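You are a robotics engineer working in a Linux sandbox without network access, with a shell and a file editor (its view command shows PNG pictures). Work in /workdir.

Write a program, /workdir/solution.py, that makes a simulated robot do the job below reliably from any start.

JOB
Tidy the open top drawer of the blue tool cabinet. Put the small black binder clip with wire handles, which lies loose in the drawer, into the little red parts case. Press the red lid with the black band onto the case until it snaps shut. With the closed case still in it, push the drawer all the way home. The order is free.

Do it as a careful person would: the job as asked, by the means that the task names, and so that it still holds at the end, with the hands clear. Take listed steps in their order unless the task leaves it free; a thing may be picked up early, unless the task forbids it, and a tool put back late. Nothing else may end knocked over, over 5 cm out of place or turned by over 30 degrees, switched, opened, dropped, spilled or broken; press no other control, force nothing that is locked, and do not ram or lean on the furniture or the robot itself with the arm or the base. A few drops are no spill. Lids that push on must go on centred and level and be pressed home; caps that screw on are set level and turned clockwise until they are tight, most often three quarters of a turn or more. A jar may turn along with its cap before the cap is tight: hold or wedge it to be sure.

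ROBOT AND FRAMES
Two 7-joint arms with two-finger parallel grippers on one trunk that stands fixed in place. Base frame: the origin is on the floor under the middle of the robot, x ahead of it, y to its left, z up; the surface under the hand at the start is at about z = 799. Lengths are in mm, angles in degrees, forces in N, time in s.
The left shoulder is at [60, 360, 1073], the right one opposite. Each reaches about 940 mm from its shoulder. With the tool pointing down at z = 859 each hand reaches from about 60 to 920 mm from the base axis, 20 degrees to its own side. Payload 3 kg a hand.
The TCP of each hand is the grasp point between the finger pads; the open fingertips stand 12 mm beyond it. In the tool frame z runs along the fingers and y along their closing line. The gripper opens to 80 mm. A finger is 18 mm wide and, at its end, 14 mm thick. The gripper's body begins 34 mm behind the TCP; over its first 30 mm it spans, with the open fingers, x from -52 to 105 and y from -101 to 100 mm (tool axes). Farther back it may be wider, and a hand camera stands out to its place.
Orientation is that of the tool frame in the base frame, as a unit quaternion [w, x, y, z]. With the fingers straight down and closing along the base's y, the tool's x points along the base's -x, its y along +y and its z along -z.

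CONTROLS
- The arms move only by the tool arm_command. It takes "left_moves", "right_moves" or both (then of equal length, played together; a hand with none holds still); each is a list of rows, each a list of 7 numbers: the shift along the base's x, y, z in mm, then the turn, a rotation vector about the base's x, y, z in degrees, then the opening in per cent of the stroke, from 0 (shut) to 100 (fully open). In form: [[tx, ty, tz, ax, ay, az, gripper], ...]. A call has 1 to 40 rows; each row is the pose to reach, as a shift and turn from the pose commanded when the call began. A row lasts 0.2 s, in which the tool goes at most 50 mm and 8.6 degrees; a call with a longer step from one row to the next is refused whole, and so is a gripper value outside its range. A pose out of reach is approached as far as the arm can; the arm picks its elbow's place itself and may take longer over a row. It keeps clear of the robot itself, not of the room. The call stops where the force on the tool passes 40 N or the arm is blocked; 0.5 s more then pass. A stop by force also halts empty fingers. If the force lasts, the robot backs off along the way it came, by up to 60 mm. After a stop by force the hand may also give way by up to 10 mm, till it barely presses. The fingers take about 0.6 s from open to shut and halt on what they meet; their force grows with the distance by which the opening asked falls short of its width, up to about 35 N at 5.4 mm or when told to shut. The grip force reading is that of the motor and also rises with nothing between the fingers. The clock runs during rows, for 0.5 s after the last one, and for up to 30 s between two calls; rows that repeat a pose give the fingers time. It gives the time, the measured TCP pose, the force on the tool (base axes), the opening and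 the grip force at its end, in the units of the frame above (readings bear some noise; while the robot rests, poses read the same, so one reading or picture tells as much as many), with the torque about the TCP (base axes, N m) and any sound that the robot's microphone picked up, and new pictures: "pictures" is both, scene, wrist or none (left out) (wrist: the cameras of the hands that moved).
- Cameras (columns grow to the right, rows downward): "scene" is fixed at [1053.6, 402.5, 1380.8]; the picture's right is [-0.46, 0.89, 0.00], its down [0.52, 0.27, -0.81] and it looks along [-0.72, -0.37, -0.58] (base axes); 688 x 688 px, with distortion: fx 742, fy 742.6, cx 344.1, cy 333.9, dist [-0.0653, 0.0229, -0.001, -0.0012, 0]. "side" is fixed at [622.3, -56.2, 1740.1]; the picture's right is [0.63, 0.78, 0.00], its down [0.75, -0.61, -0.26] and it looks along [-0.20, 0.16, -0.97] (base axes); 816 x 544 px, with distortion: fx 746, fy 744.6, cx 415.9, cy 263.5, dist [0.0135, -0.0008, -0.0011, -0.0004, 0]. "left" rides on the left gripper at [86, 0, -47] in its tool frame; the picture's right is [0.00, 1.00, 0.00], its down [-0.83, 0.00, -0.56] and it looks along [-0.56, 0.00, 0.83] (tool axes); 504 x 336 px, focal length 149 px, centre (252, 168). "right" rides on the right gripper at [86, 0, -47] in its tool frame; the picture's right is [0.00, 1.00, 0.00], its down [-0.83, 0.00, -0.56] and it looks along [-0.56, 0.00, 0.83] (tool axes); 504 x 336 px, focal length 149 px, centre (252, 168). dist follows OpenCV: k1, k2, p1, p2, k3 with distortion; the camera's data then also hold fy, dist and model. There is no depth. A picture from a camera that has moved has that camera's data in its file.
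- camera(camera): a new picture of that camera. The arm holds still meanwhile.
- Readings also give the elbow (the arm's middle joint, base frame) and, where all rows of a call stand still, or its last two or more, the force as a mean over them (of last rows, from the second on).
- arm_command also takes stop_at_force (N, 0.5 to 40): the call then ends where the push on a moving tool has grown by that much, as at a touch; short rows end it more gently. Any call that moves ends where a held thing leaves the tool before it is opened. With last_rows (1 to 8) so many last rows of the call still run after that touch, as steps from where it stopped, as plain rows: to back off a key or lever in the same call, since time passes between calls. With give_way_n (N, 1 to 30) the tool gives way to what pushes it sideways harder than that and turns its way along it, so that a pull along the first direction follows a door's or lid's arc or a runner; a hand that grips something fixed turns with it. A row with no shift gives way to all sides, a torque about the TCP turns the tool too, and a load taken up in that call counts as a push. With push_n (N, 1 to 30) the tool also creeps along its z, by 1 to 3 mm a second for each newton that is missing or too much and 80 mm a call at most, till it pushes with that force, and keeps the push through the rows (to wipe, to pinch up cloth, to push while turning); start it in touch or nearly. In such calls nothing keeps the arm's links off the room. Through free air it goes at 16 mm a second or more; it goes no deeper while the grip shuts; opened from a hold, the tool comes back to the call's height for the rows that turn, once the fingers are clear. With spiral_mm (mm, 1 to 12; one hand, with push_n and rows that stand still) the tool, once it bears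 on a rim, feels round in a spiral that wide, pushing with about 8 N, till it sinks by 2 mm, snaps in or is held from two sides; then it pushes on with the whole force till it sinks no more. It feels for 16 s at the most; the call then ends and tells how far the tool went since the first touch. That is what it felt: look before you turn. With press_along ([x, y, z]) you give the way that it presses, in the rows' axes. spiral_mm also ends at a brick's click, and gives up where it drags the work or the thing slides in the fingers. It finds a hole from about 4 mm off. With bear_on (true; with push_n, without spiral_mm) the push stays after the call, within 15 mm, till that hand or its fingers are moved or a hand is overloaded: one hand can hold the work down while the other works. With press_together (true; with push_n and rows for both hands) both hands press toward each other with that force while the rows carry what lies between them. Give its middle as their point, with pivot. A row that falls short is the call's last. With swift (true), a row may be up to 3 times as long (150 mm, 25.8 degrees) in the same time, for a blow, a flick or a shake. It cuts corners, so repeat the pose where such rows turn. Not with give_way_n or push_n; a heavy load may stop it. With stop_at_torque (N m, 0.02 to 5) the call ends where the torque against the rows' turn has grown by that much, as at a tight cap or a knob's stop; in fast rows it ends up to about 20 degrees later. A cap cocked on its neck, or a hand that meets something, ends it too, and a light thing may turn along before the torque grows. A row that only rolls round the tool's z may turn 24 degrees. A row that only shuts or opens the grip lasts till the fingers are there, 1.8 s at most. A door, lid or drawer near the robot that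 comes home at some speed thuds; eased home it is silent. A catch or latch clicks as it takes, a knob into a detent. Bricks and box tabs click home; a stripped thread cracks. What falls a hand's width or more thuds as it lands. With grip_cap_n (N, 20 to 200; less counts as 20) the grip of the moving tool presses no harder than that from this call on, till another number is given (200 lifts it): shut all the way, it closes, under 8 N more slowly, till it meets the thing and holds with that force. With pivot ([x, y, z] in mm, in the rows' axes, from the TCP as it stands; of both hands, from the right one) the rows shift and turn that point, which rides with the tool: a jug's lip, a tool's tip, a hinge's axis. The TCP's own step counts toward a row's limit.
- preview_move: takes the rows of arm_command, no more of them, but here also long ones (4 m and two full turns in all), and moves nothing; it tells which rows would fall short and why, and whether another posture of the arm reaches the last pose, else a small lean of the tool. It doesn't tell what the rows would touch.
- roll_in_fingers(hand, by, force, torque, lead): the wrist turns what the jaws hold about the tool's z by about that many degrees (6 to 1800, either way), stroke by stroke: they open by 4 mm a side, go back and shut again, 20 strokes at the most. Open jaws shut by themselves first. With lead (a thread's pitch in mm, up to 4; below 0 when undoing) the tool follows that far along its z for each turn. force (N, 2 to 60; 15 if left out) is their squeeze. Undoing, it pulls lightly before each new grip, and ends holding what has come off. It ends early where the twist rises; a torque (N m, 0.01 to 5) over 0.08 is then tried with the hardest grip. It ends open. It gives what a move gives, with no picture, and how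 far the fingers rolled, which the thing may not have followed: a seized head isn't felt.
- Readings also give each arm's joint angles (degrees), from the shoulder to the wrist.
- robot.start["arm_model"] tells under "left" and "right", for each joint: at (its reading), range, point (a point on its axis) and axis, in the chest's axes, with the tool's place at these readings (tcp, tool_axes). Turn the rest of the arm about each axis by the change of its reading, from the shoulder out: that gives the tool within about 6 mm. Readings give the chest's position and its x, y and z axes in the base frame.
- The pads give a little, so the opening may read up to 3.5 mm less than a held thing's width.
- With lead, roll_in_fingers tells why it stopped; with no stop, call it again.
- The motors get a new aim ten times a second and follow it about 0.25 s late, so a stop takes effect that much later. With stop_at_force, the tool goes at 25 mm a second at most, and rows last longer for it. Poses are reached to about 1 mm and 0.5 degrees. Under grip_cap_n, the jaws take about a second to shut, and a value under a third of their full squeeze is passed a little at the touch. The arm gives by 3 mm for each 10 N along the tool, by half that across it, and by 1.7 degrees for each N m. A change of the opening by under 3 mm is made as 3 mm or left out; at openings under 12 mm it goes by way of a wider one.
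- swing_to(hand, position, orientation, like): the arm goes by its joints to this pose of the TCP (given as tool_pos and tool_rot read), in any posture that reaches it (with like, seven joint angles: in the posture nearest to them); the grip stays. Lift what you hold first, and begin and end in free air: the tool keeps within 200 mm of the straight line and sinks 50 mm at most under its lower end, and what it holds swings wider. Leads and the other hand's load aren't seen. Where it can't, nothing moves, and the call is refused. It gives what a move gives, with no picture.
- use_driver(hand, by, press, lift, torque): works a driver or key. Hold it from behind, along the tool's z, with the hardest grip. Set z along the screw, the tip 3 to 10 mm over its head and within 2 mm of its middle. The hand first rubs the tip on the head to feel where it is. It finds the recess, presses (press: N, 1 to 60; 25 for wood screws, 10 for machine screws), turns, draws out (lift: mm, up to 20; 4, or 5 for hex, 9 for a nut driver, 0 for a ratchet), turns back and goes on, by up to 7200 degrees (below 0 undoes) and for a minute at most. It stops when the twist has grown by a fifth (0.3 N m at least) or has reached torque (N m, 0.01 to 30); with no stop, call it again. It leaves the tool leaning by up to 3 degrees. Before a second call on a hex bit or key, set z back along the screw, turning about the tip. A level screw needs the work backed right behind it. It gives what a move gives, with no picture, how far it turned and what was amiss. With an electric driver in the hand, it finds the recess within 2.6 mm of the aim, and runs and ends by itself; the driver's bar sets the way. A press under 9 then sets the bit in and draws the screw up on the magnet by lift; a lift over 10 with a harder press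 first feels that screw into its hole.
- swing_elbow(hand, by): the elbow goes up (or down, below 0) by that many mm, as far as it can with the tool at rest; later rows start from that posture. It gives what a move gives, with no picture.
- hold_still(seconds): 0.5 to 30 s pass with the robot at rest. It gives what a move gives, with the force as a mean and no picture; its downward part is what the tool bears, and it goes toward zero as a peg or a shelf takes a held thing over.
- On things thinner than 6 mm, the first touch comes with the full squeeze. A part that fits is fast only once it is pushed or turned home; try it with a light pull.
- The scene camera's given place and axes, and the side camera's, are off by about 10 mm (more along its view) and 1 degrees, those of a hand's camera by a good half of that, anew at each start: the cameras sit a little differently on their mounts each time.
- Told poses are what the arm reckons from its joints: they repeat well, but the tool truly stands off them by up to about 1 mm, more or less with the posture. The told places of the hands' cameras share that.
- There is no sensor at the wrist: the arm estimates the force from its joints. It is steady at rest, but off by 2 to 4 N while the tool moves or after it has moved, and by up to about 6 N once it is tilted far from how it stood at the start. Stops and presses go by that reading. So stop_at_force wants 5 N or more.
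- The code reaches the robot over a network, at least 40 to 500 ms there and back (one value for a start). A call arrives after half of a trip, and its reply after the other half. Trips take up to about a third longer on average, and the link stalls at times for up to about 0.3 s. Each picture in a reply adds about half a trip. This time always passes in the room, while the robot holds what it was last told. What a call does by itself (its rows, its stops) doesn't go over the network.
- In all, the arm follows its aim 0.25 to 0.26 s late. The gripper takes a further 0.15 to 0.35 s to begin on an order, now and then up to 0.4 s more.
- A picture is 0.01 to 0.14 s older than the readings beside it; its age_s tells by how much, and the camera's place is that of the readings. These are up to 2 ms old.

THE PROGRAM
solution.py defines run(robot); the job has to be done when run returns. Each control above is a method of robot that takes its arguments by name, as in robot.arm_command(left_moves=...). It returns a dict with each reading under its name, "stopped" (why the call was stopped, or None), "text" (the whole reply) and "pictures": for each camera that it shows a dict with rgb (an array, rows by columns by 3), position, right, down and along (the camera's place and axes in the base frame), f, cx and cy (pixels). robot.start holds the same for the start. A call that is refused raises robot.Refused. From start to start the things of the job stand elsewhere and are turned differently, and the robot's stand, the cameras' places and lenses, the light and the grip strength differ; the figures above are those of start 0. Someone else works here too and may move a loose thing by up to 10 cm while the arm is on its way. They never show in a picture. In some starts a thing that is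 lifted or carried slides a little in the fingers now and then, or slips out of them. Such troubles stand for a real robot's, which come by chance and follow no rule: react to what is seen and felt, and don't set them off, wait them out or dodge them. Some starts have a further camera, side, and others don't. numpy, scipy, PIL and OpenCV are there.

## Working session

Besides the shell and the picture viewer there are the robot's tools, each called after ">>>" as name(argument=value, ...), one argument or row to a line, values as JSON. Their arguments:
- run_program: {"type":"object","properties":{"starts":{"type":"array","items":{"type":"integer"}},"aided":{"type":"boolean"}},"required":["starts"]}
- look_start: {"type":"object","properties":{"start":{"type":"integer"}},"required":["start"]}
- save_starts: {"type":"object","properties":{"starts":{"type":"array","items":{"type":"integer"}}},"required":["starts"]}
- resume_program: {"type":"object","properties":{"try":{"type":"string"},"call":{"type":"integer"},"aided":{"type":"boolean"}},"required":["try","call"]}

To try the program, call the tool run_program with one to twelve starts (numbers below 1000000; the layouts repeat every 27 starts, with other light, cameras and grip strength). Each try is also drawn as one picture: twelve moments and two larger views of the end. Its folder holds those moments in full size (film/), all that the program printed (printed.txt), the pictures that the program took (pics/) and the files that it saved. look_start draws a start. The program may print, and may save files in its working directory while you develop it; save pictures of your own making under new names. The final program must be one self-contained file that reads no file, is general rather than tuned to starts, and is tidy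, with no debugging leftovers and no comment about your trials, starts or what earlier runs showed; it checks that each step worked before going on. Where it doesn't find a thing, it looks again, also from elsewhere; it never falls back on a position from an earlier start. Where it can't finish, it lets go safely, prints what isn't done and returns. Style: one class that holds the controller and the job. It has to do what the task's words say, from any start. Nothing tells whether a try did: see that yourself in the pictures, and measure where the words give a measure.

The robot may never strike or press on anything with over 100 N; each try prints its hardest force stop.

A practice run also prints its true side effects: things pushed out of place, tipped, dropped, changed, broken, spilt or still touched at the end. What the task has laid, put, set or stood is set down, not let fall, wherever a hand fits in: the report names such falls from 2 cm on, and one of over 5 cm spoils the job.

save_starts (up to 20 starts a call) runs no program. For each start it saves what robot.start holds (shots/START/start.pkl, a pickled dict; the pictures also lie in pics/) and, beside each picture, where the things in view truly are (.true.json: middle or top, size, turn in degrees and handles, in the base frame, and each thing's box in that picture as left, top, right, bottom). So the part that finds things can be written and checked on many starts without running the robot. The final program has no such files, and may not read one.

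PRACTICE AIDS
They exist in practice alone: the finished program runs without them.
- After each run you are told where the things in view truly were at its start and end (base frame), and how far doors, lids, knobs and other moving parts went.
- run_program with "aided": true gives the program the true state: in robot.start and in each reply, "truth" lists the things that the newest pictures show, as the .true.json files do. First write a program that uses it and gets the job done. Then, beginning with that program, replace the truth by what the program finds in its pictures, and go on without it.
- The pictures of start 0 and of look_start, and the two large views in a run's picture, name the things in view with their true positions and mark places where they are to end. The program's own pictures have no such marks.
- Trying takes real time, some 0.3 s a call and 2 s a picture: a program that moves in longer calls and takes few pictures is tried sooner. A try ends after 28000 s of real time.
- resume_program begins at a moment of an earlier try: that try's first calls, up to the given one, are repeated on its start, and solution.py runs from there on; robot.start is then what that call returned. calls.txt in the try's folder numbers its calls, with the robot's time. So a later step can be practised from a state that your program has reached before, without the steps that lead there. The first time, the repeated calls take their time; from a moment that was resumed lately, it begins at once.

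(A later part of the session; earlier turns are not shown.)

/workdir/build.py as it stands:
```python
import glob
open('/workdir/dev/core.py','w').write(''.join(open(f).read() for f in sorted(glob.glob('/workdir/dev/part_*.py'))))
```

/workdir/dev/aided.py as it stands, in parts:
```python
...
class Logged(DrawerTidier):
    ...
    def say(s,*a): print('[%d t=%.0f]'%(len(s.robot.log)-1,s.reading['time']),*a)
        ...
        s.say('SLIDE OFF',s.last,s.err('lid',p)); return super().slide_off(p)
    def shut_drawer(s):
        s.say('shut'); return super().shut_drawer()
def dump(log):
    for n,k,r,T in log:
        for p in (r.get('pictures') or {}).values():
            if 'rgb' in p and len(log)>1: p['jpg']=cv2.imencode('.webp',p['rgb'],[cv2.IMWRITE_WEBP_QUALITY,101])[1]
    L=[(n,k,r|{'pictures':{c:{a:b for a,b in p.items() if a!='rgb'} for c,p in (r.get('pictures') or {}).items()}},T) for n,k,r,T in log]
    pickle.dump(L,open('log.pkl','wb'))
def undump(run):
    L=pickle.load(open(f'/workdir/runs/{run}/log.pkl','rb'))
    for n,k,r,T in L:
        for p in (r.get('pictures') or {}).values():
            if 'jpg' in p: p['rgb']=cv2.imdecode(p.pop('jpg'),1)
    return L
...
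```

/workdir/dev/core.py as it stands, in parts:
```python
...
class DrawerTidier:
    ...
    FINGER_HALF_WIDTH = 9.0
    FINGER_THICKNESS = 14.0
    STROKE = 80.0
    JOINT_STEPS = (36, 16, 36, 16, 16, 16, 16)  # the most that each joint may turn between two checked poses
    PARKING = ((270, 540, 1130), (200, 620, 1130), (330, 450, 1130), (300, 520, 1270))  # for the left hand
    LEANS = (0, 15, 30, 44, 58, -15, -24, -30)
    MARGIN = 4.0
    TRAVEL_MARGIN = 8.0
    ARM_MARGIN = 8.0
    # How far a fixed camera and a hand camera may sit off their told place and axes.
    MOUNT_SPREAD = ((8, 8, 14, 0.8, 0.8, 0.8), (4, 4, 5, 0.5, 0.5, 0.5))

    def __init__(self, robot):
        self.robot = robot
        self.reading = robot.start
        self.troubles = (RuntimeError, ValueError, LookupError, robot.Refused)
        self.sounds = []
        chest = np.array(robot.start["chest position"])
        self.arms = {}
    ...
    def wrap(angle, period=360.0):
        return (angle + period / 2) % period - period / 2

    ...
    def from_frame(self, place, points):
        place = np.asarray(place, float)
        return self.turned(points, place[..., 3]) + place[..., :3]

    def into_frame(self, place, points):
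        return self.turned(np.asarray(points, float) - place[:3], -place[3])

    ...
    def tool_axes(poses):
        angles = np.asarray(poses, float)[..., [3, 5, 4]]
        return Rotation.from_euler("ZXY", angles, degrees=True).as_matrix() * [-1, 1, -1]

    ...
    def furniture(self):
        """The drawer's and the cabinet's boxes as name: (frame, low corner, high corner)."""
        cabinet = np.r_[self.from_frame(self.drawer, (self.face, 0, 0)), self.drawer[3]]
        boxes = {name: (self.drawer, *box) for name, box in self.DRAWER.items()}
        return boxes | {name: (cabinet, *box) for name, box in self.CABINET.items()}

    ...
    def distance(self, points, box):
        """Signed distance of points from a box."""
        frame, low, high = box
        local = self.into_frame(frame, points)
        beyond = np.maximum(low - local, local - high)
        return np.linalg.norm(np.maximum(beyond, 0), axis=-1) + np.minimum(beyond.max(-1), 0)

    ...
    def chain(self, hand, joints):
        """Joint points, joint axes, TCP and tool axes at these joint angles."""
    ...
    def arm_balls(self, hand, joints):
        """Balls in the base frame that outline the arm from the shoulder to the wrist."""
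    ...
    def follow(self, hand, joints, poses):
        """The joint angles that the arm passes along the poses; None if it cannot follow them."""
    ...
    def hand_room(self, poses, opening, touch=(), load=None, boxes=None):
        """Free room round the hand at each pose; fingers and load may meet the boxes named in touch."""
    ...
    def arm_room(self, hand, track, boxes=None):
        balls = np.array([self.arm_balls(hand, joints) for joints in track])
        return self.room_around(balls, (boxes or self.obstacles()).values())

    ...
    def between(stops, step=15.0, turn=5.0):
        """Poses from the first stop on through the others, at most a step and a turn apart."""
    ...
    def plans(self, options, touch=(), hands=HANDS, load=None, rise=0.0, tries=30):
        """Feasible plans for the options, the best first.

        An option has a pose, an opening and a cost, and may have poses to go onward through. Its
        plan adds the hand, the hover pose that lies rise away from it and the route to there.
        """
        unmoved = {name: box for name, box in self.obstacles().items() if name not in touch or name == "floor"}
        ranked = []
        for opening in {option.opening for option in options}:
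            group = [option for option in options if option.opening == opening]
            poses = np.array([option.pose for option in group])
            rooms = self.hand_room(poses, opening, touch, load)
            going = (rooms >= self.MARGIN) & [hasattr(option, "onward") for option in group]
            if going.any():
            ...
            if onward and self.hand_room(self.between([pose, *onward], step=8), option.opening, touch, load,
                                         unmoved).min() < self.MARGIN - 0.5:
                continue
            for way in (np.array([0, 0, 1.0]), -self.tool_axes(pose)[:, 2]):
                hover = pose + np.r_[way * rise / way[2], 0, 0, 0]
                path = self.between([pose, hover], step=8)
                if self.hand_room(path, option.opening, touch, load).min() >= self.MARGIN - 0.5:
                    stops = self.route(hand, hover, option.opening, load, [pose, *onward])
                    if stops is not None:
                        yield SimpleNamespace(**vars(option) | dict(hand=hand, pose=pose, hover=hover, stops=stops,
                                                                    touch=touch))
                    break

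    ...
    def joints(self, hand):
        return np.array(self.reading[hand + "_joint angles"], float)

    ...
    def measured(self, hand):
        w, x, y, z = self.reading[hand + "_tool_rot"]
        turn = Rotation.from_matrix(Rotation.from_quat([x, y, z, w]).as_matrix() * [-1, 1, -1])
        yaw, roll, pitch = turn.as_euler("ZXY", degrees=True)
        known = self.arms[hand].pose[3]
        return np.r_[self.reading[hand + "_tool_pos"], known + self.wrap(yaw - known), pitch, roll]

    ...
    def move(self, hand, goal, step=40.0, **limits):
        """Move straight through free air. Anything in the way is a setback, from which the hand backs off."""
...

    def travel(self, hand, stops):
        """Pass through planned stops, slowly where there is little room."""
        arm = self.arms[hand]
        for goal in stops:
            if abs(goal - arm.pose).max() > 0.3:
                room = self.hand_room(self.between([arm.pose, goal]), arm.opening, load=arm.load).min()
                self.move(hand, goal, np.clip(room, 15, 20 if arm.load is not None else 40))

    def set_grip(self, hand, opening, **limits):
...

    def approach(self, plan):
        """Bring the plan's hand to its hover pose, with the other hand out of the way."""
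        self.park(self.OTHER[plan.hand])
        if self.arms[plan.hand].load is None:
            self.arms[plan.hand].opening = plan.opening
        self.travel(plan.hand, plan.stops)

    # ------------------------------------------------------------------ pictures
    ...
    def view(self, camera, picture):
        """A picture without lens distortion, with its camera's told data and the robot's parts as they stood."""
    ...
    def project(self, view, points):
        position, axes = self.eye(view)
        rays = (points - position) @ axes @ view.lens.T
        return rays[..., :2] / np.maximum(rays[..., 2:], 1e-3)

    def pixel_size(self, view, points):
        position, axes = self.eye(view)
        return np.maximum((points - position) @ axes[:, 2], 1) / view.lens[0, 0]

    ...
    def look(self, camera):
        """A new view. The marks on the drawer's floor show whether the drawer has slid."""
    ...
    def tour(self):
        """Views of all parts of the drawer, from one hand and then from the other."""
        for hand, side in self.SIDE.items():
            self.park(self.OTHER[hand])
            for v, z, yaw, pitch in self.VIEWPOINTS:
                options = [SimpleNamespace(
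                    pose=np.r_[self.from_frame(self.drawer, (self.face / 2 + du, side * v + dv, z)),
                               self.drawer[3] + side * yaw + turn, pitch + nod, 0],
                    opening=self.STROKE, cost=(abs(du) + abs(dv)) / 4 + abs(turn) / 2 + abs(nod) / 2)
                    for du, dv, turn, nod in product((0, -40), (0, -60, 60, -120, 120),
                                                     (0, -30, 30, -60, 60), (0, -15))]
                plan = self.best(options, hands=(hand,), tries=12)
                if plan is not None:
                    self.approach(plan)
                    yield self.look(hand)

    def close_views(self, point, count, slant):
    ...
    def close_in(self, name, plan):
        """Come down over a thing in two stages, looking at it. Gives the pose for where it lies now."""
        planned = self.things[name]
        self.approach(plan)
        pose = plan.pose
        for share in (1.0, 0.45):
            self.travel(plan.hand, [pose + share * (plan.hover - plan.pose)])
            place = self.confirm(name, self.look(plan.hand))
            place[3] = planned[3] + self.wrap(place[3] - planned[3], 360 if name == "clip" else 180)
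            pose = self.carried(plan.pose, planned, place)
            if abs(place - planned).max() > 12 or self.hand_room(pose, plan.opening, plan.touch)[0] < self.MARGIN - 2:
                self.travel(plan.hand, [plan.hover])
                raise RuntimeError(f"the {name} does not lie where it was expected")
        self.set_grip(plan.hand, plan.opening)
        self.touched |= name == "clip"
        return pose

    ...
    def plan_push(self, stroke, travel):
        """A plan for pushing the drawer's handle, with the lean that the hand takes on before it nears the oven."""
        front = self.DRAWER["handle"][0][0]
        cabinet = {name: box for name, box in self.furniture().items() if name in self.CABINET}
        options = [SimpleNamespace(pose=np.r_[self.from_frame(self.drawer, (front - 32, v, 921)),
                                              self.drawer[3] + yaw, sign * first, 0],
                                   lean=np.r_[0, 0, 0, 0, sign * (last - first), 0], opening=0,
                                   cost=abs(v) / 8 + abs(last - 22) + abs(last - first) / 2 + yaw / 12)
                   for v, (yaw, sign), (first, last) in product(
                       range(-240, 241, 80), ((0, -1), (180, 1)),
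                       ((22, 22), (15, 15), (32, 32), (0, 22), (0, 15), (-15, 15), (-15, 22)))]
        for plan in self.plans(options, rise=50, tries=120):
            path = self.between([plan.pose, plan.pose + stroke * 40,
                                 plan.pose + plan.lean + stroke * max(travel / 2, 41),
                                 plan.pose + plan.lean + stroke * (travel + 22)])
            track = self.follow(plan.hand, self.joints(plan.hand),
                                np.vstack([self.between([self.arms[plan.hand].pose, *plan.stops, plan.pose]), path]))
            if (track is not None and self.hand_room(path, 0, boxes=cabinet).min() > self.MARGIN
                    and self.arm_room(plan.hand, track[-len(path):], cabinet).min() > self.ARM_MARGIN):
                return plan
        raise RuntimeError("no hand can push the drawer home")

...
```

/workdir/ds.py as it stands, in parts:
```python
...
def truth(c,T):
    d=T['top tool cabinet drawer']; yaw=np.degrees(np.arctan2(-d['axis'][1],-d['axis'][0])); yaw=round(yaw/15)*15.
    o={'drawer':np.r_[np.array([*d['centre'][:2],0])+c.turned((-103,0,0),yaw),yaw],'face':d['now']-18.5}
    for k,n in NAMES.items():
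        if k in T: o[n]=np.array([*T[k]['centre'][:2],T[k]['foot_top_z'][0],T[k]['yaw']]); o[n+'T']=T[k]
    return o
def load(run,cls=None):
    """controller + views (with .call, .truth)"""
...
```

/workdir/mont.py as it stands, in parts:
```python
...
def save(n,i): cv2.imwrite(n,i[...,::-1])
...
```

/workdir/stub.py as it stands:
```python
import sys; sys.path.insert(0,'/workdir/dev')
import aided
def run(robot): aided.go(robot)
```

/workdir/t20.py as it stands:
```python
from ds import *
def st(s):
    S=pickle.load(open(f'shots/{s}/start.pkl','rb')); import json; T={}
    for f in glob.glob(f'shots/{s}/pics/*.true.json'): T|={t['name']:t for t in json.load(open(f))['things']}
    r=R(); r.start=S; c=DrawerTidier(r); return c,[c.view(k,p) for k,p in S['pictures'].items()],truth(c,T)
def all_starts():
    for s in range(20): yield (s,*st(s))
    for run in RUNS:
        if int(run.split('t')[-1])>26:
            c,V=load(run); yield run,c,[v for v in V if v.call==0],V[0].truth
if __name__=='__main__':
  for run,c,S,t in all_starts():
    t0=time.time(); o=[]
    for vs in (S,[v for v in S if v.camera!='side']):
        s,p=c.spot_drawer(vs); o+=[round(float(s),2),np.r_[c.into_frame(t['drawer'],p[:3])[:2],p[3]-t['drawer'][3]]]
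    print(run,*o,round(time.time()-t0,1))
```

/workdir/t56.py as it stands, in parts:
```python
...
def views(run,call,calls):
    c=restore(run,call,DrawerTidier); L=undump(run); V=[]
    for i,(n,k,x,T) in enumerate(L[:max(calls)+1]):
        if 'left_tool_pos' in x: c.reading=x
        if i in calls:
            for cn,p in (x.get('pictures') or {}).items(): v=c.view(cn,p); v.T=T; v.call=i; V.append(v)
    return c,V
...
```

```bash
cd /workdir; cat > t85.py <<'E'
from fake import *
from PIL import Image,ImageDraw
import json
c0,S,t=st(0); c=DrawerTidier(c0.robot); c.drawer=t['drawer'].copy(); c.face=t['face']
j=np.array([-7.4,50.1,66.3,97.4,-42.5,53.3,-25.7]); B=c.furniture()
pts,ax,tcp,tool=c.chain('right',j); print('tcp',tcp,'elbow',pts[3],'wrist',pts[4])
balls=c.arm_balls('right',j)
for m in ('oven handle','oven door'): print(m,(c.distance(balls[:,:3],B[m])-balls[:,3]).round(0))
print('in cabinet frame',c.into_frame(B['oven handle'][0],balls[:,:3]).round(0)[3:10])
for name in ('066_side','065_scene'):
    P=json.load(open(f'runs/056_start81000/pics/{name}.json')); P['rgb']=np.array(Image.open(f'runs/056_start81000/pics/{name}.png').convert('RGB'))
    v=c.view(name[4:],P); im=Image.fromarray(v.rgb.astype(np.uint8)); d=ImageDraw.Draw(im)
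    for b in balls[3:]:
        p=c.project(v,b[:3]); r=b[3]/c.pixel_size(v,b[:3]); d.ellipse([*(p-r),*(p+r)],outline='lime')
    for m in ('oven handle','oven dial','rail'):
        f,lo,hi=B[m]; C=np.array(list(product(*zip(lo,hi)))); p=c.project(v,c.from_frame(f,C))
        for a in range(8):
            for k in (1,2,4):
                if not a&k: d.line([*p[a],*p[a|k]],fill='red')
    im.save(f'viz/ov_{name}.png')
E
python3 t85.py
```

```text
tcp [528.6 153.7 971.1] elbow [ 331.3 -319.  1250.2] wrist [ 502.2   20.2 1150.2]
oven handle [353. 304. 264. 158. 160. 163.  44.   3. -18.  52.  88. 110. 138. 113.  98. 141. 189.]
oven door [332. 281. 233. 122. 128. 141.  13.  -5.  29. 113. 150. 170. 181. 141. 100. 135. 167.]
in cabinet frame [[ -11. -439. 1212.]
 [ -50. -441. 1250.]
 [ -89. -443. 1289.]
 [ -40. -325. 1267.]
 [ -62. -284. 1247.]
 [-101. -252. 1230.]
 [-163. -230. 1216.]]
```

View /workdir/viz/ov_066_side.png

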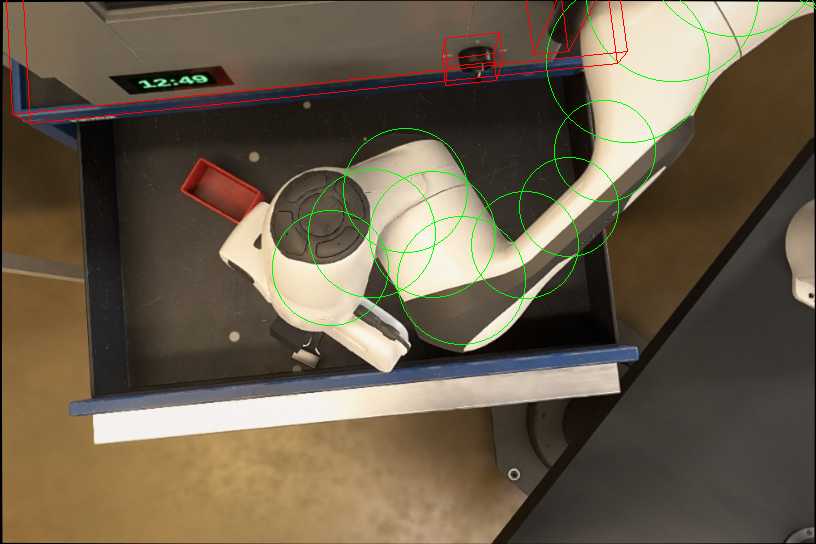

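```bash
cd /workdir; cp stub.py solution.py
```

```text
(no output)
```

>>> run_program(
  starts=[81000],
  aided=true,
)

```text
start 81000: the program ran to its end; ended at 327 s after 164 calls; force stops 0; side effects: none; picture: runs/057_start81000/film.png
truly, at the start (base frame, mm): binder clip middle [525.0, 198.0, 807.0], turned -166.0 degrees; red fuse case middle [736.0, 120.0, 819.0], turned -170.0 degrees; top tool cabinet drawer middle [531.0, 105.0, 841.0], slid to 330.0 (shut 0.0, open 375.0); lab oven heat dial middle [558.0, -148.0, 1032.0], turned to 0.0 degrees (shut 0.0, open 270.0); lab oven door middle [681.0, -49.0, 1315.0], turned to 0.0 degrees (shut 0.0, open 110.0); fuse case lid middle [445.0, -21.0, 806.0], turned 45.0 degrees
truly, at the end (base frame, mm): red fuse case middle [968.0, -110.0, 819.0], turned -170.0 degrees; top tool cabinet drawer middle [764.0, -128.0, 841.0], slid to 0.0 (shut 0.0, open 375.0); lab oven heat dial middle [558.0, -148.0, 1032.0], turned to 0.0 degrees (shut 0.0, open 270.0); second tool cabinet drawer middle [764.0, -128.0, 694.0], slid to 0.0 (shut 0.0, open 375.0); fuse case lid middle [968.0, -110.0, 846.0], turned 11.0 degrees; lab oven door middle [681.0, -49.0, 1315.0], turned to 0.0 degrees (shut 0.0, open 110.0); third tool cabinet drawer middle [764.0, -128.0, 547.0], slid to 0.0 (shut 0.0, open 375.0)
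truly, parts that move: top tool cabinet drawer slides from 0 (shut) to 375 (open) mm: 330 at the start, 0 to 369.3 on the way, 0 at the end; lab oven heat dial turns from 0 (shut) to 270 (open) degrees: 0 at the start, 0 to 0 on the way, 0 at the end; lab oven door turns from 0 (shut) to 110 (open) degrees: 0 at the start, 0 to 0 on the way, 0 at the end; second tool cabinet drawer slides from 0 (shut) to 375 (open) mm: 0 at the start, 0 to 0 on the way, 0 at the end; third tool cabinet drawer slides from 0 (shut) to 375 (open) mm: 0 at the start, 0 to 0 on the way, 0 at the end
The job is done. | setbacks 1 leant 1 cpu 38 s
```

```bash
cd /workdir; cp final_052.py solution.py; head -30 runs/057_start81000/log.txt; cat t77.py
```

```text
[6 t=10] shares 8 [80 78 68 80] err [-1.8 -0.4] 311
[6 t=10] drawer [456.7 178.9   0.  -45. ] 311
[31 t=60] shares 18 [79 80 68 88] err [-0.6  0.3] 312
[33 t=67] found lid [ 130.7 -149.8   90. ]  0.85 err [-1  1  0] z799 tilt 0
[39 t=83] found case [238.3 155.8  54.4]  1.01 err [ 1  0 -1] z799 tilt 0
   [48] !! the right forearm leant on something, up to 37 N
   [48] !! stopped in row 3 (right hand): the arm was blocked; the commanded pose is now the measured one
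Setback: the right hand met something in its way
[72 t=163] found clip [  32.4   59.8 -122. ] lying 0.37 z799 err [-2  0 -1] z799 tilt 0
[80 t=176] OPEN WIDER True 349 369.3
[80 t=176] drag clip [  32.4   59.8 -122. ] left [  51.     5.5  818.9 -165.   -15.     0. ] open 80.0 by [122.2  44.5   0. ]
[87 t=197]   conf clip ['0.37', '0.35', '0.34'] err [ 0 -2 -1] z799 tilt 0
[89 t=199]   conf clip ['0.34', '0.30', '0.28'] err [ 0 -2 -1] z799 tilt 0
[109 t=232] found clip [ 153.4  105.5 -122. ] lying 0.59 0.28 0.21 z799 err [ 0  1 -1] z799 tilt 0
[109 t=232] pick clip left [138.1 115.  814.  -32.    0.    0. ] w 32
[112 t=239]   conf clip ['0.21', '0.38', '0.37'] err [ 0  1 -1] z799 tilt 0
[114 t=241]   conf clip ['0.37', '0.42', '0.42'] err [ 0  1 -1] z799 tilt 0
[119 t=250]   conf case 1.00 err [ 0  1 -1] z799 tilt 0
[128 t=268]   conf case 1.01 err [-1  1 -1] z799 tilt 0
[128 t=268] in case True done 0.47 0.10 0.17 z802 [803.0, 820.0]
[128 t=268] pick lid left [ 130.7 -149.8  814.   -90.     0.     0. ] w 52
[130 t=273]   conf lid 0.82 err [0 1 0] z799 tilt 0
[132 t=274]   conf lid 0.79 err [0 1 0] z799 tilt 0
[137 t=283]   conf case 0.97 err [0 1 0] z799 tilt 0
[137 t=283]   seat [ 236.   155.3  854.4 -125.3   -0.     0. ] vs blind [-1.   0.5  0.4]
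   [146] !! heard: snap
[147 t=298]   pressed True [ 0.5 -0.2  0.3]
[153 t=305] found lid [231.5 158.2  55.7]  0.91 err [0 1 0] z839 tilt 0
[153 t=305] shut
   [162] !! heard: click
from fake import *
run,a,b,h=sys.argv[1],int(sys.argv[2]),int(sys.argv[3]),sys.argv[4]
L=undump(run); r=R(); r.start=L[0][2]; c=DrawerTidier(r); prev=None
for i,(n,k,x,T) in enumerate(L[:b+1]):
    d=T.get('lab oven heat dial',{}).get('now')
    if d!=prev: print('   dial',i,d); prev=d
    if i<a or 'left_tool_pos' not in x or n=='camera': continue
    c.reading=x; t=truth(c,T); c.drawer,c.face=t['drawer'],t['face']; p=c.measured(h); B=c.furniture()
    rooms=sorted((round(float(c.hand_room(p,c.gap(h),boxes={m:B[m]})[0]),1),m) for m in B)[:2]; ar=min((round(float(c.arm_room(h,[c.joints(h)],{m:B[m]})[0]),1),m) for m in B)
    mv=k.get(h+'_moves')
    print(i,n,(len(mv),np.round(mv[-1]).astype(int).tolist()) if mv else list(k),where(c,p),'F',np.array(x[h+'_contact_force']),'T',np.array(x[h+'_ft_torque']),rooms,ar,c.joints(h).round().astype(int))
```

```bash
cd /workdir; python3 t77.py 057_start81000 40 50 right; cat > t86.py <<'E'
"""predicted vs measured joints per call"""
from fake import *
run,a,b,h=sys.argv[1],int(sys.argv[2]),int(sys.argv[3]),sys.argv[4]
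L=undump(run); r=R(); r.start=L[0][2]; c=DrawerTidier(r); pose=None; J=None; PJ=None
for i,(n,k,x,T) in enumerate(L[:b+1]):
    if 'left_tool_pos' not in x: continue
    c.reading=x; t=truth(c,T); c.drawer,c.face=t['drawer'],t['face']
    if pose is not None: c.arms[h].pose=pose
    p=c.measured(h)
    if n=='arm_command' and h+'_moves' in k:
        rows=np.array(k[h+'_moves']); y=pose[3]; P=[]
        for row in rows:
            M=Rotation.from_rotvec(row[3:6],degrees=True).as_matrix()@c.tool_axes(pose); yw,ro,pi=Rotation.from_matrix(M*[-1,1,-1]).as_euler('ZXY',degrees=True); y=y+c.wrap(yw-y); P.append(np.r_[pose[:3]+row[:3],y,pi,ro])
        if not x['stopped']: p[3]=y+c.wrap(p[3]-y)
        if i>=a:
            PJ=J if PJ is None else PJ
            for nm,j0 in (('from measured',J),('chained',PJ)):
                tr=c.follow(h,j0,c.between([pose,*P]))
                print(i,nm,None if tr is None else (tr[-1].round(),c.arm_room(h,tr,c.furniture()).min().round(),c.chain(h,tr[-1])[0][3].round()))
            PJ=tr[-1] if tr else None
            print('    real',c.joints(h).round(),c.arm_room(h,[c.joints(h)],c.furniture()).round(),np.round(x[h+'_elbow']))
    pose,J=p,c.joints(h)
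E
python3 t86.py 057_start81000 45 49 right
```

```text
   dial 0 0.0
40 arm_command ['left_moves'] [ 374.7 -640.9 1130.4   -5.1   -0.    -0.1] F [-0.2  0.3 -0.9] T [ 0.  -0.   0.1] [(999.0, 'back wall'), (999.0, 'floor')] (999.0, 'back wall') [-163   72  143  151  -36   96   50]
42 arm_command ['left_moves'] [ 374.5 -640.8 1130.5   -5.1   -0.    -0.1] F [ 0.8  0.  -0.1] T [0. 0. 0.] [(999.0, 'back wall'), (999.0, 'floor')] (999.0, 'back wall') [-163   72  143  151  -36   96   50]
43 arm_command ['left_moves'] [ 374.7 -640.8 1130.5   -5.1   -0.    -0.1] F [-0.2 -0.2  0.4] T [-0.   0.   0.1] [(999.0, 'back wall'), (999.0, 'floor')] (999.0, 'back wall') [-164   71  143  151  -35   95   49]
44 arm_command ['left_moves'] [ 374.6 -640.9 1130.5   -5.1   -0.    -0.1] F [ 2.4  1.  -1.2] T [-0.1  0.2  0.1] [(999.0, 'back wall'), (999.0, 'floor')] (999.0, 'back wall') [-164   71  143  151  -35   95   49]
45 arm_command (3, [-64, 64, 0, 0, 0, 0, 100]) [ 284.9 -640.5 1129.9   -5.1   -0.3   -0.1] F [0.5 1.4 0.3] T [-0.1 -0.1 -0. ] [(999.0, 'back wall'), (999.0, 'floor')] (999.0, 'back wall') [-156   92  151  158  -32  111   63]
46 arm_command (24, [209, 406, -90, -1, -11, 94, 100]) [ 145.1 -205.6 1039.8   88.9   -9.5   -0.1] F [-0.1 -0.9  2.5] T [ 0.  -0.2  0. ] [(21.8, 'oven handle'), (42.7, 'oven dial')] (59.6, 'oven handle') [-78  35 120 143 -39  53  24]
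47 arm_command (13, [113, 220, -49, 5, -2, 51, 100]) [ 70.4  30.3 990.6 140.  -14.9   0.2] F [ 1.7 -0.9  1.5] T [0.1 0.1 0. ] [(59.4, 'panel'), (71.2, 'handle')] (-14.2, 'oven handle') [ -9  49  68  97 -41  56 -26]
48 arm_command (5, [-2, 18, -68, 0, 0, 0, 100]) [ 68.3  33.2 974.4 139.8 -15.    0.1] F [-1.1  0.8  0.6] T [-0.1 -0.2  0.1] [(44.7, 'panel'), (58.1, 'handle')] (-17.7, 'oven handle') [ -7  50  66  97 -42  54 -26]
49 arm_command (2, [0, -4, 16, 0, 0, 0, 100]) [ 70.   30.4 990.7 139.7 -15.    0.1] F [0.6 0.2 0.3] T [ 0.1 -0.1 -0. ] [(59.1, 'panel'), (70.9, 'handle')] (-13.2, 'oven handle') [ -8  48  68  97 -41  55 -26]
45 from measured (array([-164.,   88.,  153.,  159.,  -29.,  107.,   56.]), 999.0, array([-230., -484., 1157.]))
45 chained (array([-164.,   88.,  153.,  159.,  -29.,  107.,   56.]), 999.0, array([-230., -484., 1157.]))
    real [-156.   92.  151.  158.  -32.  111.   63.] [999.] [-214. -527. 1133.]
46 from measured (array([-84.,  31., 125., 144., -34.,  49.,  20.]), 63.0, array([ 140., -473., 1369.]))
46 chained (array([-92.,  26., 131., 144., -27.,  46.,  15.]), 66.0, array([ 119., -453., 1381.]))
    real [-78.  35. 120. 143. -39.  53.  24.] [60.] [ 161. -491. 1355.]
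47 from measured (array([ -9.,  49.,  68.,  97., -42.,  55., -26.]), -14.0, array([ 327., -324., 1257.]))
47 chained (array([-96., -34., 134.,  97.,  43.,  56., -74.]), 50.0, array([ 143., -145., 1305.]))
    real [ -9.  49.  68.  97. -41.  56. -26.] [-14.] [ 327. -323. 1258.]
48 from measured (array([ -3.,  54.,  62.,  96., -46.,  50., -24.]), -24.0, array([ 343., -302., 1226.]))
48 chained (array([-99., -41., 138.,  95.,  49.,  52., -77.]), 144.0, array([ 154., -119., 1273.]))
    real [ -7.  50.  66.  97. -42.  54. -26.] [-18.] [ 331. -319. 1251.]
49 from measured (array([ -9.,  49.,  68.,  97., -41.,  55., -26.]), -15.0, array([ 326., -323., 1259.]))
49 chained (array([-96., -34., 134.,  97.,  44.,  56., -75.]), 139.0, array([ 143., -146., 1305.]))
    real [ -8.  48.  68.  97. -41.  55. -26.] [-13.] [ 326. -323. 1259.]
```

```bash
cd /workdir; cat > t87.py <<'E'
"""per call: elbow prediction error from measured joints, None rate, rooms"""
from fake import *
import os
from multiprocessing import Pool
def one(run):
    L=pickle.load(open(f'runs/{run}/log.pkl','rb')); r=R(); r.start=dict(L[0][2]); r.start['pictures']={}; c=DrawerTidier(r); out=[]
    pose={h:c.measured(h) for h in c.HANDS}; J={h:c.joints(h) for h in c.HANDS}
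    for i,(n,k,x,T) in enumerate(L):
        if 'left_tool_pos' not in x: continue
        c.reading=x; t=truth(c,T); c.drawer,c.face=t['drawer'],t['face']
        for h in c.HANDS:
            c.arms[h].pose=pose[h]; p=c.measured(h)
            if n=='arm_command' and h+'_moves' in k:
                rows=np.array(k[h+'_moves']); y=pose[h][3]; P=[]
                for row in rows:
                    M=Rotation.from_rotvec(row[3:6],degrees=True).as_matrix()@c.tool_axes(pose[h]); yw,ro,pi=Rotation.from_matrix(M*[-1,1,-1]).as_euler('ZXY',degrees=True); y=y+c.wrap(yw-y); P.append(np.r_[pose[h][:3]+row[:3],y,pi,ro])
                if not x['stopped']:
                    p[3]=y+c.wrap(p[3]-y); B=c.furniture()
                    tr=c.follow(h,J[h],c.between([pose[h],P[-1]]))
                    far=np.linalg.norm((P[-1]-pose[h])[:3]); turn=np.linalg.norm((P[-1]-pose[h])[3:])
                    real=c.arm_room(h,[c.joints(h)],B)[0]
                    if tr is None: out.append((run,i,h,far,turn,np.nan,np.nan,real,*J[h],*c.joints(h)))
                    else: out.append((run,i,h,far,turn,np.linalg.norm(c.chain(h,tr[-1])[0][3]-c.chain(h,c.joints(h))[0][3]),c.arm_room(h,tr,B).min(),real,*J[h],*c.joints(h)))
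            pose[h],J[h]=p,c.joints(h)
    return out
if __name__=='__main__':
    runs=[os.path.basename(d) for p in sys.argv[1:] for d in sorted(glob.glob(f'runs/{p}_*')) if os.path.exists(d+'/log.pkl')]
    O=[o for x in Pool(4).map(one,runs) for o in x]; pickle.dump(O,open('o87.pkl','wb'))
    A=np.array([o[3:] for o in O]); print(len(runs),'runs',len(A),'calls; None',np.isnan(A[:,2]).sum())
    for a,b in ((0,100),(100,200),(200,300),(300,450),(450,2000)):
        m=(A[:,0]>=a)&(A[:,0]<b); print(a,b,m.sum(),'None',np.isnan(A[m,2]).sum(),'err 50/90/99/100',np.nanpercentile(A[m,2],[50,90,99,100]))
    print('low rooms'); 
    for o in O:
        if o[6]<5 or o[7]<5: print(o[0],o[1],o[2],np.array(o[3:8]))
    print('big errors')
    for o in O:
        if o[5]>40 or np.isnan(o[5]): print(o[0][:14],o[1],o[2][0],np.array(o[3:8]).round(),np.array(o[8:15]).round().astype(int),np.array(o[15:]).round().astype(int))
E
nproc; OMP_NUM_THREADS=1 python3 t87.py 049 050 051 053 057 2>&1 | cut -c1-190 | head -120
```

```text
2
31 runs 2923 calls; None 5
0 100 1999 None 2 err 50/90/99/100 [ 0.8  2.8  6.  51.6]
100 200 510 None 0 err 50/90/99/100 [ 1.   3.2  6.7 35.2]
200 300 121 None 1 err 50/90/99/100 [ 1.4  4.1  6.7 39.1]
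300 450 146 None 0 err 50/90/99/100 [  1.6   3.9  27.1 104.9]
450 2000 147 None 2 err 50/90/99/100 [  2.2   8.1  93.8 127.6]
low rooms
050_start1117 2 right [110.   20.    1.2  -9.4  18.5]
051_start84 2 right [110.   20.    0.3   0.   31.4]
057_start81000 47 right [252.2  51.2   0.9 -13.2 -14.2]
057_start81000 49 right [ 16.5   0.1   1.  -15.5 -13.2]
057_start81000 56 right [249.  145.7   0.7  -4.1 178.1]
big errors
049_start1 169 r [757.  23. 128. 132. 378.] [-51 -54   8 154   6  80   3] [-62 -47 114  98  22  66  94]
049_start1 170 r [ 50.   0.  44. 380. 341.] [-62 -47 114  98  22  66  94] [-70 -42 128 100  13  59 101]
050_start1084 292 l [ 50.   0.  nan  nan 999.] [ 32 -39  41 164  32  52  46] [ 31 -30  46 166  34  40  46]
051_start109 44 l [451. 156.  nan  nan 999.] [ -56   22   71  116  -11   67 -125] [-86 -64  32 152  28  89 -62]
051_start1103 103 r [639. 164. 102. 999. 999.] [-164   72  143  151  -35   95   49] [-34  50  88 128 -49  53 -32]
051_start1108 44 l [451. 156.  40. 999. 999.] [ -59   25   74  116  -14   68 -123] [-150   82  139  149  -42  105   19]
051_start1108 139 l [535. 145.  83. 999. 999.] [-163   72  143  151  -35   95    9] [-58  28 112 137 -41  64 -57]
051_start1157 135 l [265. 121.  nan  nan 999.] [ -8  -4  43 144   4  39 -88] [ 18 -64  67 164  52  59  37]
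051_start82 211 l [573. 161.  nan  nan 999.] [  -6   36   62  112  -38   56 -110] [-141   79  142  158  -38   96    3]
053_start2706 11 l [ 35.  83.  nan  nan 137.] [ 17 -13   9 152 -15  40 -84] [  36  -16  -19  166  -12   15 -176]
053_start2707 139 r [410.  97. 105. 999. 999.] [-162   73  142  151  -36   96   51] [-92  63 109 156 -71  53  24]
057_start81000 45 r [ 90.   0.  52. 999. 999.] [-164   71  143  151  -35   95   49] [-156   92  151  158  -32  111   63]
```

```bash
cd /workdir; cp -r dev dev_bak6; cat ed.py; cat > e8.py <<'E'
from ed import Ed
import glob
def where(text):
    hits=[f[len('dev/part_'):-3] for f in sorted(glob.glob('dev/part_*.py')) if text in open(f).read()]
    assert len(hits)==1,(text,hits); return hits[0]
def rep(a,b):
    f=f'dev/part_{where(a)}.py'; s=open(f).read(); assert s.count(a)==1,a; open(f,'w').write(s.replace(a,b))
rep('''    ARM_MARGIN = 8.0
''','''    ARM_MARGIN = 8.0
    LEG = (200.0, 90.0)  # the longest way and turn of the hand between two checks of the arm's posture
''')
rep('''        plan adds the hand, the hover pose that lies rise away from it and the route to there.
''','''        plan adds the hand, the hover pose that lies rise away from it, the stops on the route to
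        there and the course from there on.
''')
rep('''                                                                    touch=touch))
''','''                                                                    course=[pose, *onward], touch=touch))
''')
rep('''    def travel(self, hand, stops):
        """Pass through planned stops, slowly where there is little room."""
        arm = self.arms[hand]
        for goal in stops:
            if abs(goal - arm.pose).max() > 0.3:
                room = self.hand_room(self.between([arm.pose, goal]), arm.opening, load=arm.load).min()
                self.move(hand, goal, np.clip(room, 15, 20 if arm.load is not None else 40))
''','''    def advance(self, hand, goal):
        """Move through free air, slowly where there is little room."""
        arm = self.arms[hand]
        if abs(goal - arm.pose).max() > 0.3:
            room = self.hand_room(self.between([arm.pose, goal]), arm.opening, load=arm.load).min()
            self.move(hand, goal, np.clip(room, 15, 20 if arm.load is not None else 40))

    def arm_would_touch(self, hand, stops):
        """Whether the arm, from the posture that it has now, would meet something on the way through the stops."""
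        pose, joints = self.arms[hand].pose, self.joints(hand)
        track = (self.follow(hand, joints, self.between([pose, *stops]))
                 or self.follow(hand, joints, self.between([pose, stops[0]])) or [joints])
        return self.arm_room(hand, track).min() < min(self.arm_room(hand, [joints])[0] - 2, 0)

    def travel(self, hand, stops, onward=()):
        """Pass through planned stops. Tells whether the hand got there.

        The arm picks its own posture, so the way ahead is checked anew before each leg.
        """
        legs = self.between([self.arms[hand].pose, *stops], *self.LEG)
        for passed, goal in enumerate(legs):
            if self.arm_would_touch(hand, [*legs[passed:], *onward]):
                return False
            self.advance(hand, goal)
        return True
''')
rep('''            if stops is not None:
                self.travel(hand, stops)
                if abs(self.joints''','''            if stops is not None and self.travel(hand, stops):
                if abs(self.joints''')
rep('''    def approach(self, plan):
        """Bring the plan's hand to its hover pose, with the other hand out of the way."""
''','''    def arrive(self, plan):
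        """Bring the plan's hand to its hover pose, with the other hand out of the way. Tells whether it got there."""
''')
rep('''        self.travel(plan.hand, plan.stops)
''','''        return self.travel(plan.hand, plan.stops, plan.course)

    def approach(self, plan):
        if not self.arrive(plan):
            raise RuntimeError(f"the {plan.hand} arm has no room to go on in this posture")
''')
rep('''                if plan is not None:
                    self.approach(plan)
                    yield self.look(hand)
''','''                if plan is not None and self.arrive(plan):
                    yield self.look(hand)
''')
rep('''            if plan is not None:
                self.approach(plan)
                views.append(self.look(plan.hand))
''','''            if plan is not None and self.arrive(plan):
                views.append(self.look(plan.hand))
''')
rep("self.travel(plan.hand, [pose + share * (plan.hover - plan.pose)])","self.advance(plan.hand, pose + share * (plan.hover - plan.pose))")
rep("self.travel(plan.hand, [plan.hover])","self.advance(plan.hand, plan.hover)")
rep('''            path = self.between([plan.pose, plan.pose + stroke * 40,
                                 plan.pose + plan.lean + stroke * max(travel / 2, 41),
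                                 plan.pose + plan.lean + stroke * (travel + 22)])
''','''            plan.course += [plan.pose + stroke * 40, plan.pose + plan.lean + stroke * max(travel / 2, 41),
                            plan.pose + plan.lean + stroke * (travel + 22)]
            path = self.between(plan.course)
''')
E
python3 e8.py && python3 build.py && diff final_052.py dev/core.py | grep -c '^[<>]'; grep -n "self.travel\|self.arrive" dev/core.py; awk 'length>120' dev/core.py | wc -l
python3 - <<'E'
s=open('/workdir/dev/aided.py').read()
s=s.replace("    def shut_drawer(s):","""    def travel(s,hand,stops,onward=()):
        r=super().travel(hand,stops,onward)
        if not r: s.say('HALTED',hand,s.where(s.arms[hand].pose),s.joints(hand).round())
        return r
    def shut_drawer(s):""")
open('/workdir/dev/aided.py','w').write(s)
E
cp stub.py solution.py
```

```text
class Ed:
    def __init__(s,part): 
        import glob; s.p=glob.glob(f'/workdir/dev/*{part}*.py')[0]; s.s=open(s.p).read()
    def rep(s,a,b):
        assert s.s.count(a)==1,(s.s.count(a),a); s.s=s.s.replace(a,b); s.save(); return s
    def between(s,a,b,new):
        i=s.s.index(a); j=s.s.index(b,i); s.s=s.s[:i]+new+s.s[j:]; s.save(); return s
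    def save(s): open(s.p,'w').write(s.s)
65
506:            if stops is not None and self.travel(hand, stops):
518:        return self.travel(plan.hand, plan.stops, plan.course)
521:        if not self.arrive(plan):
931:                if plan is not None and self.arrive(plan):
951:            if plan is not None and self.arrive(plan):
0
```

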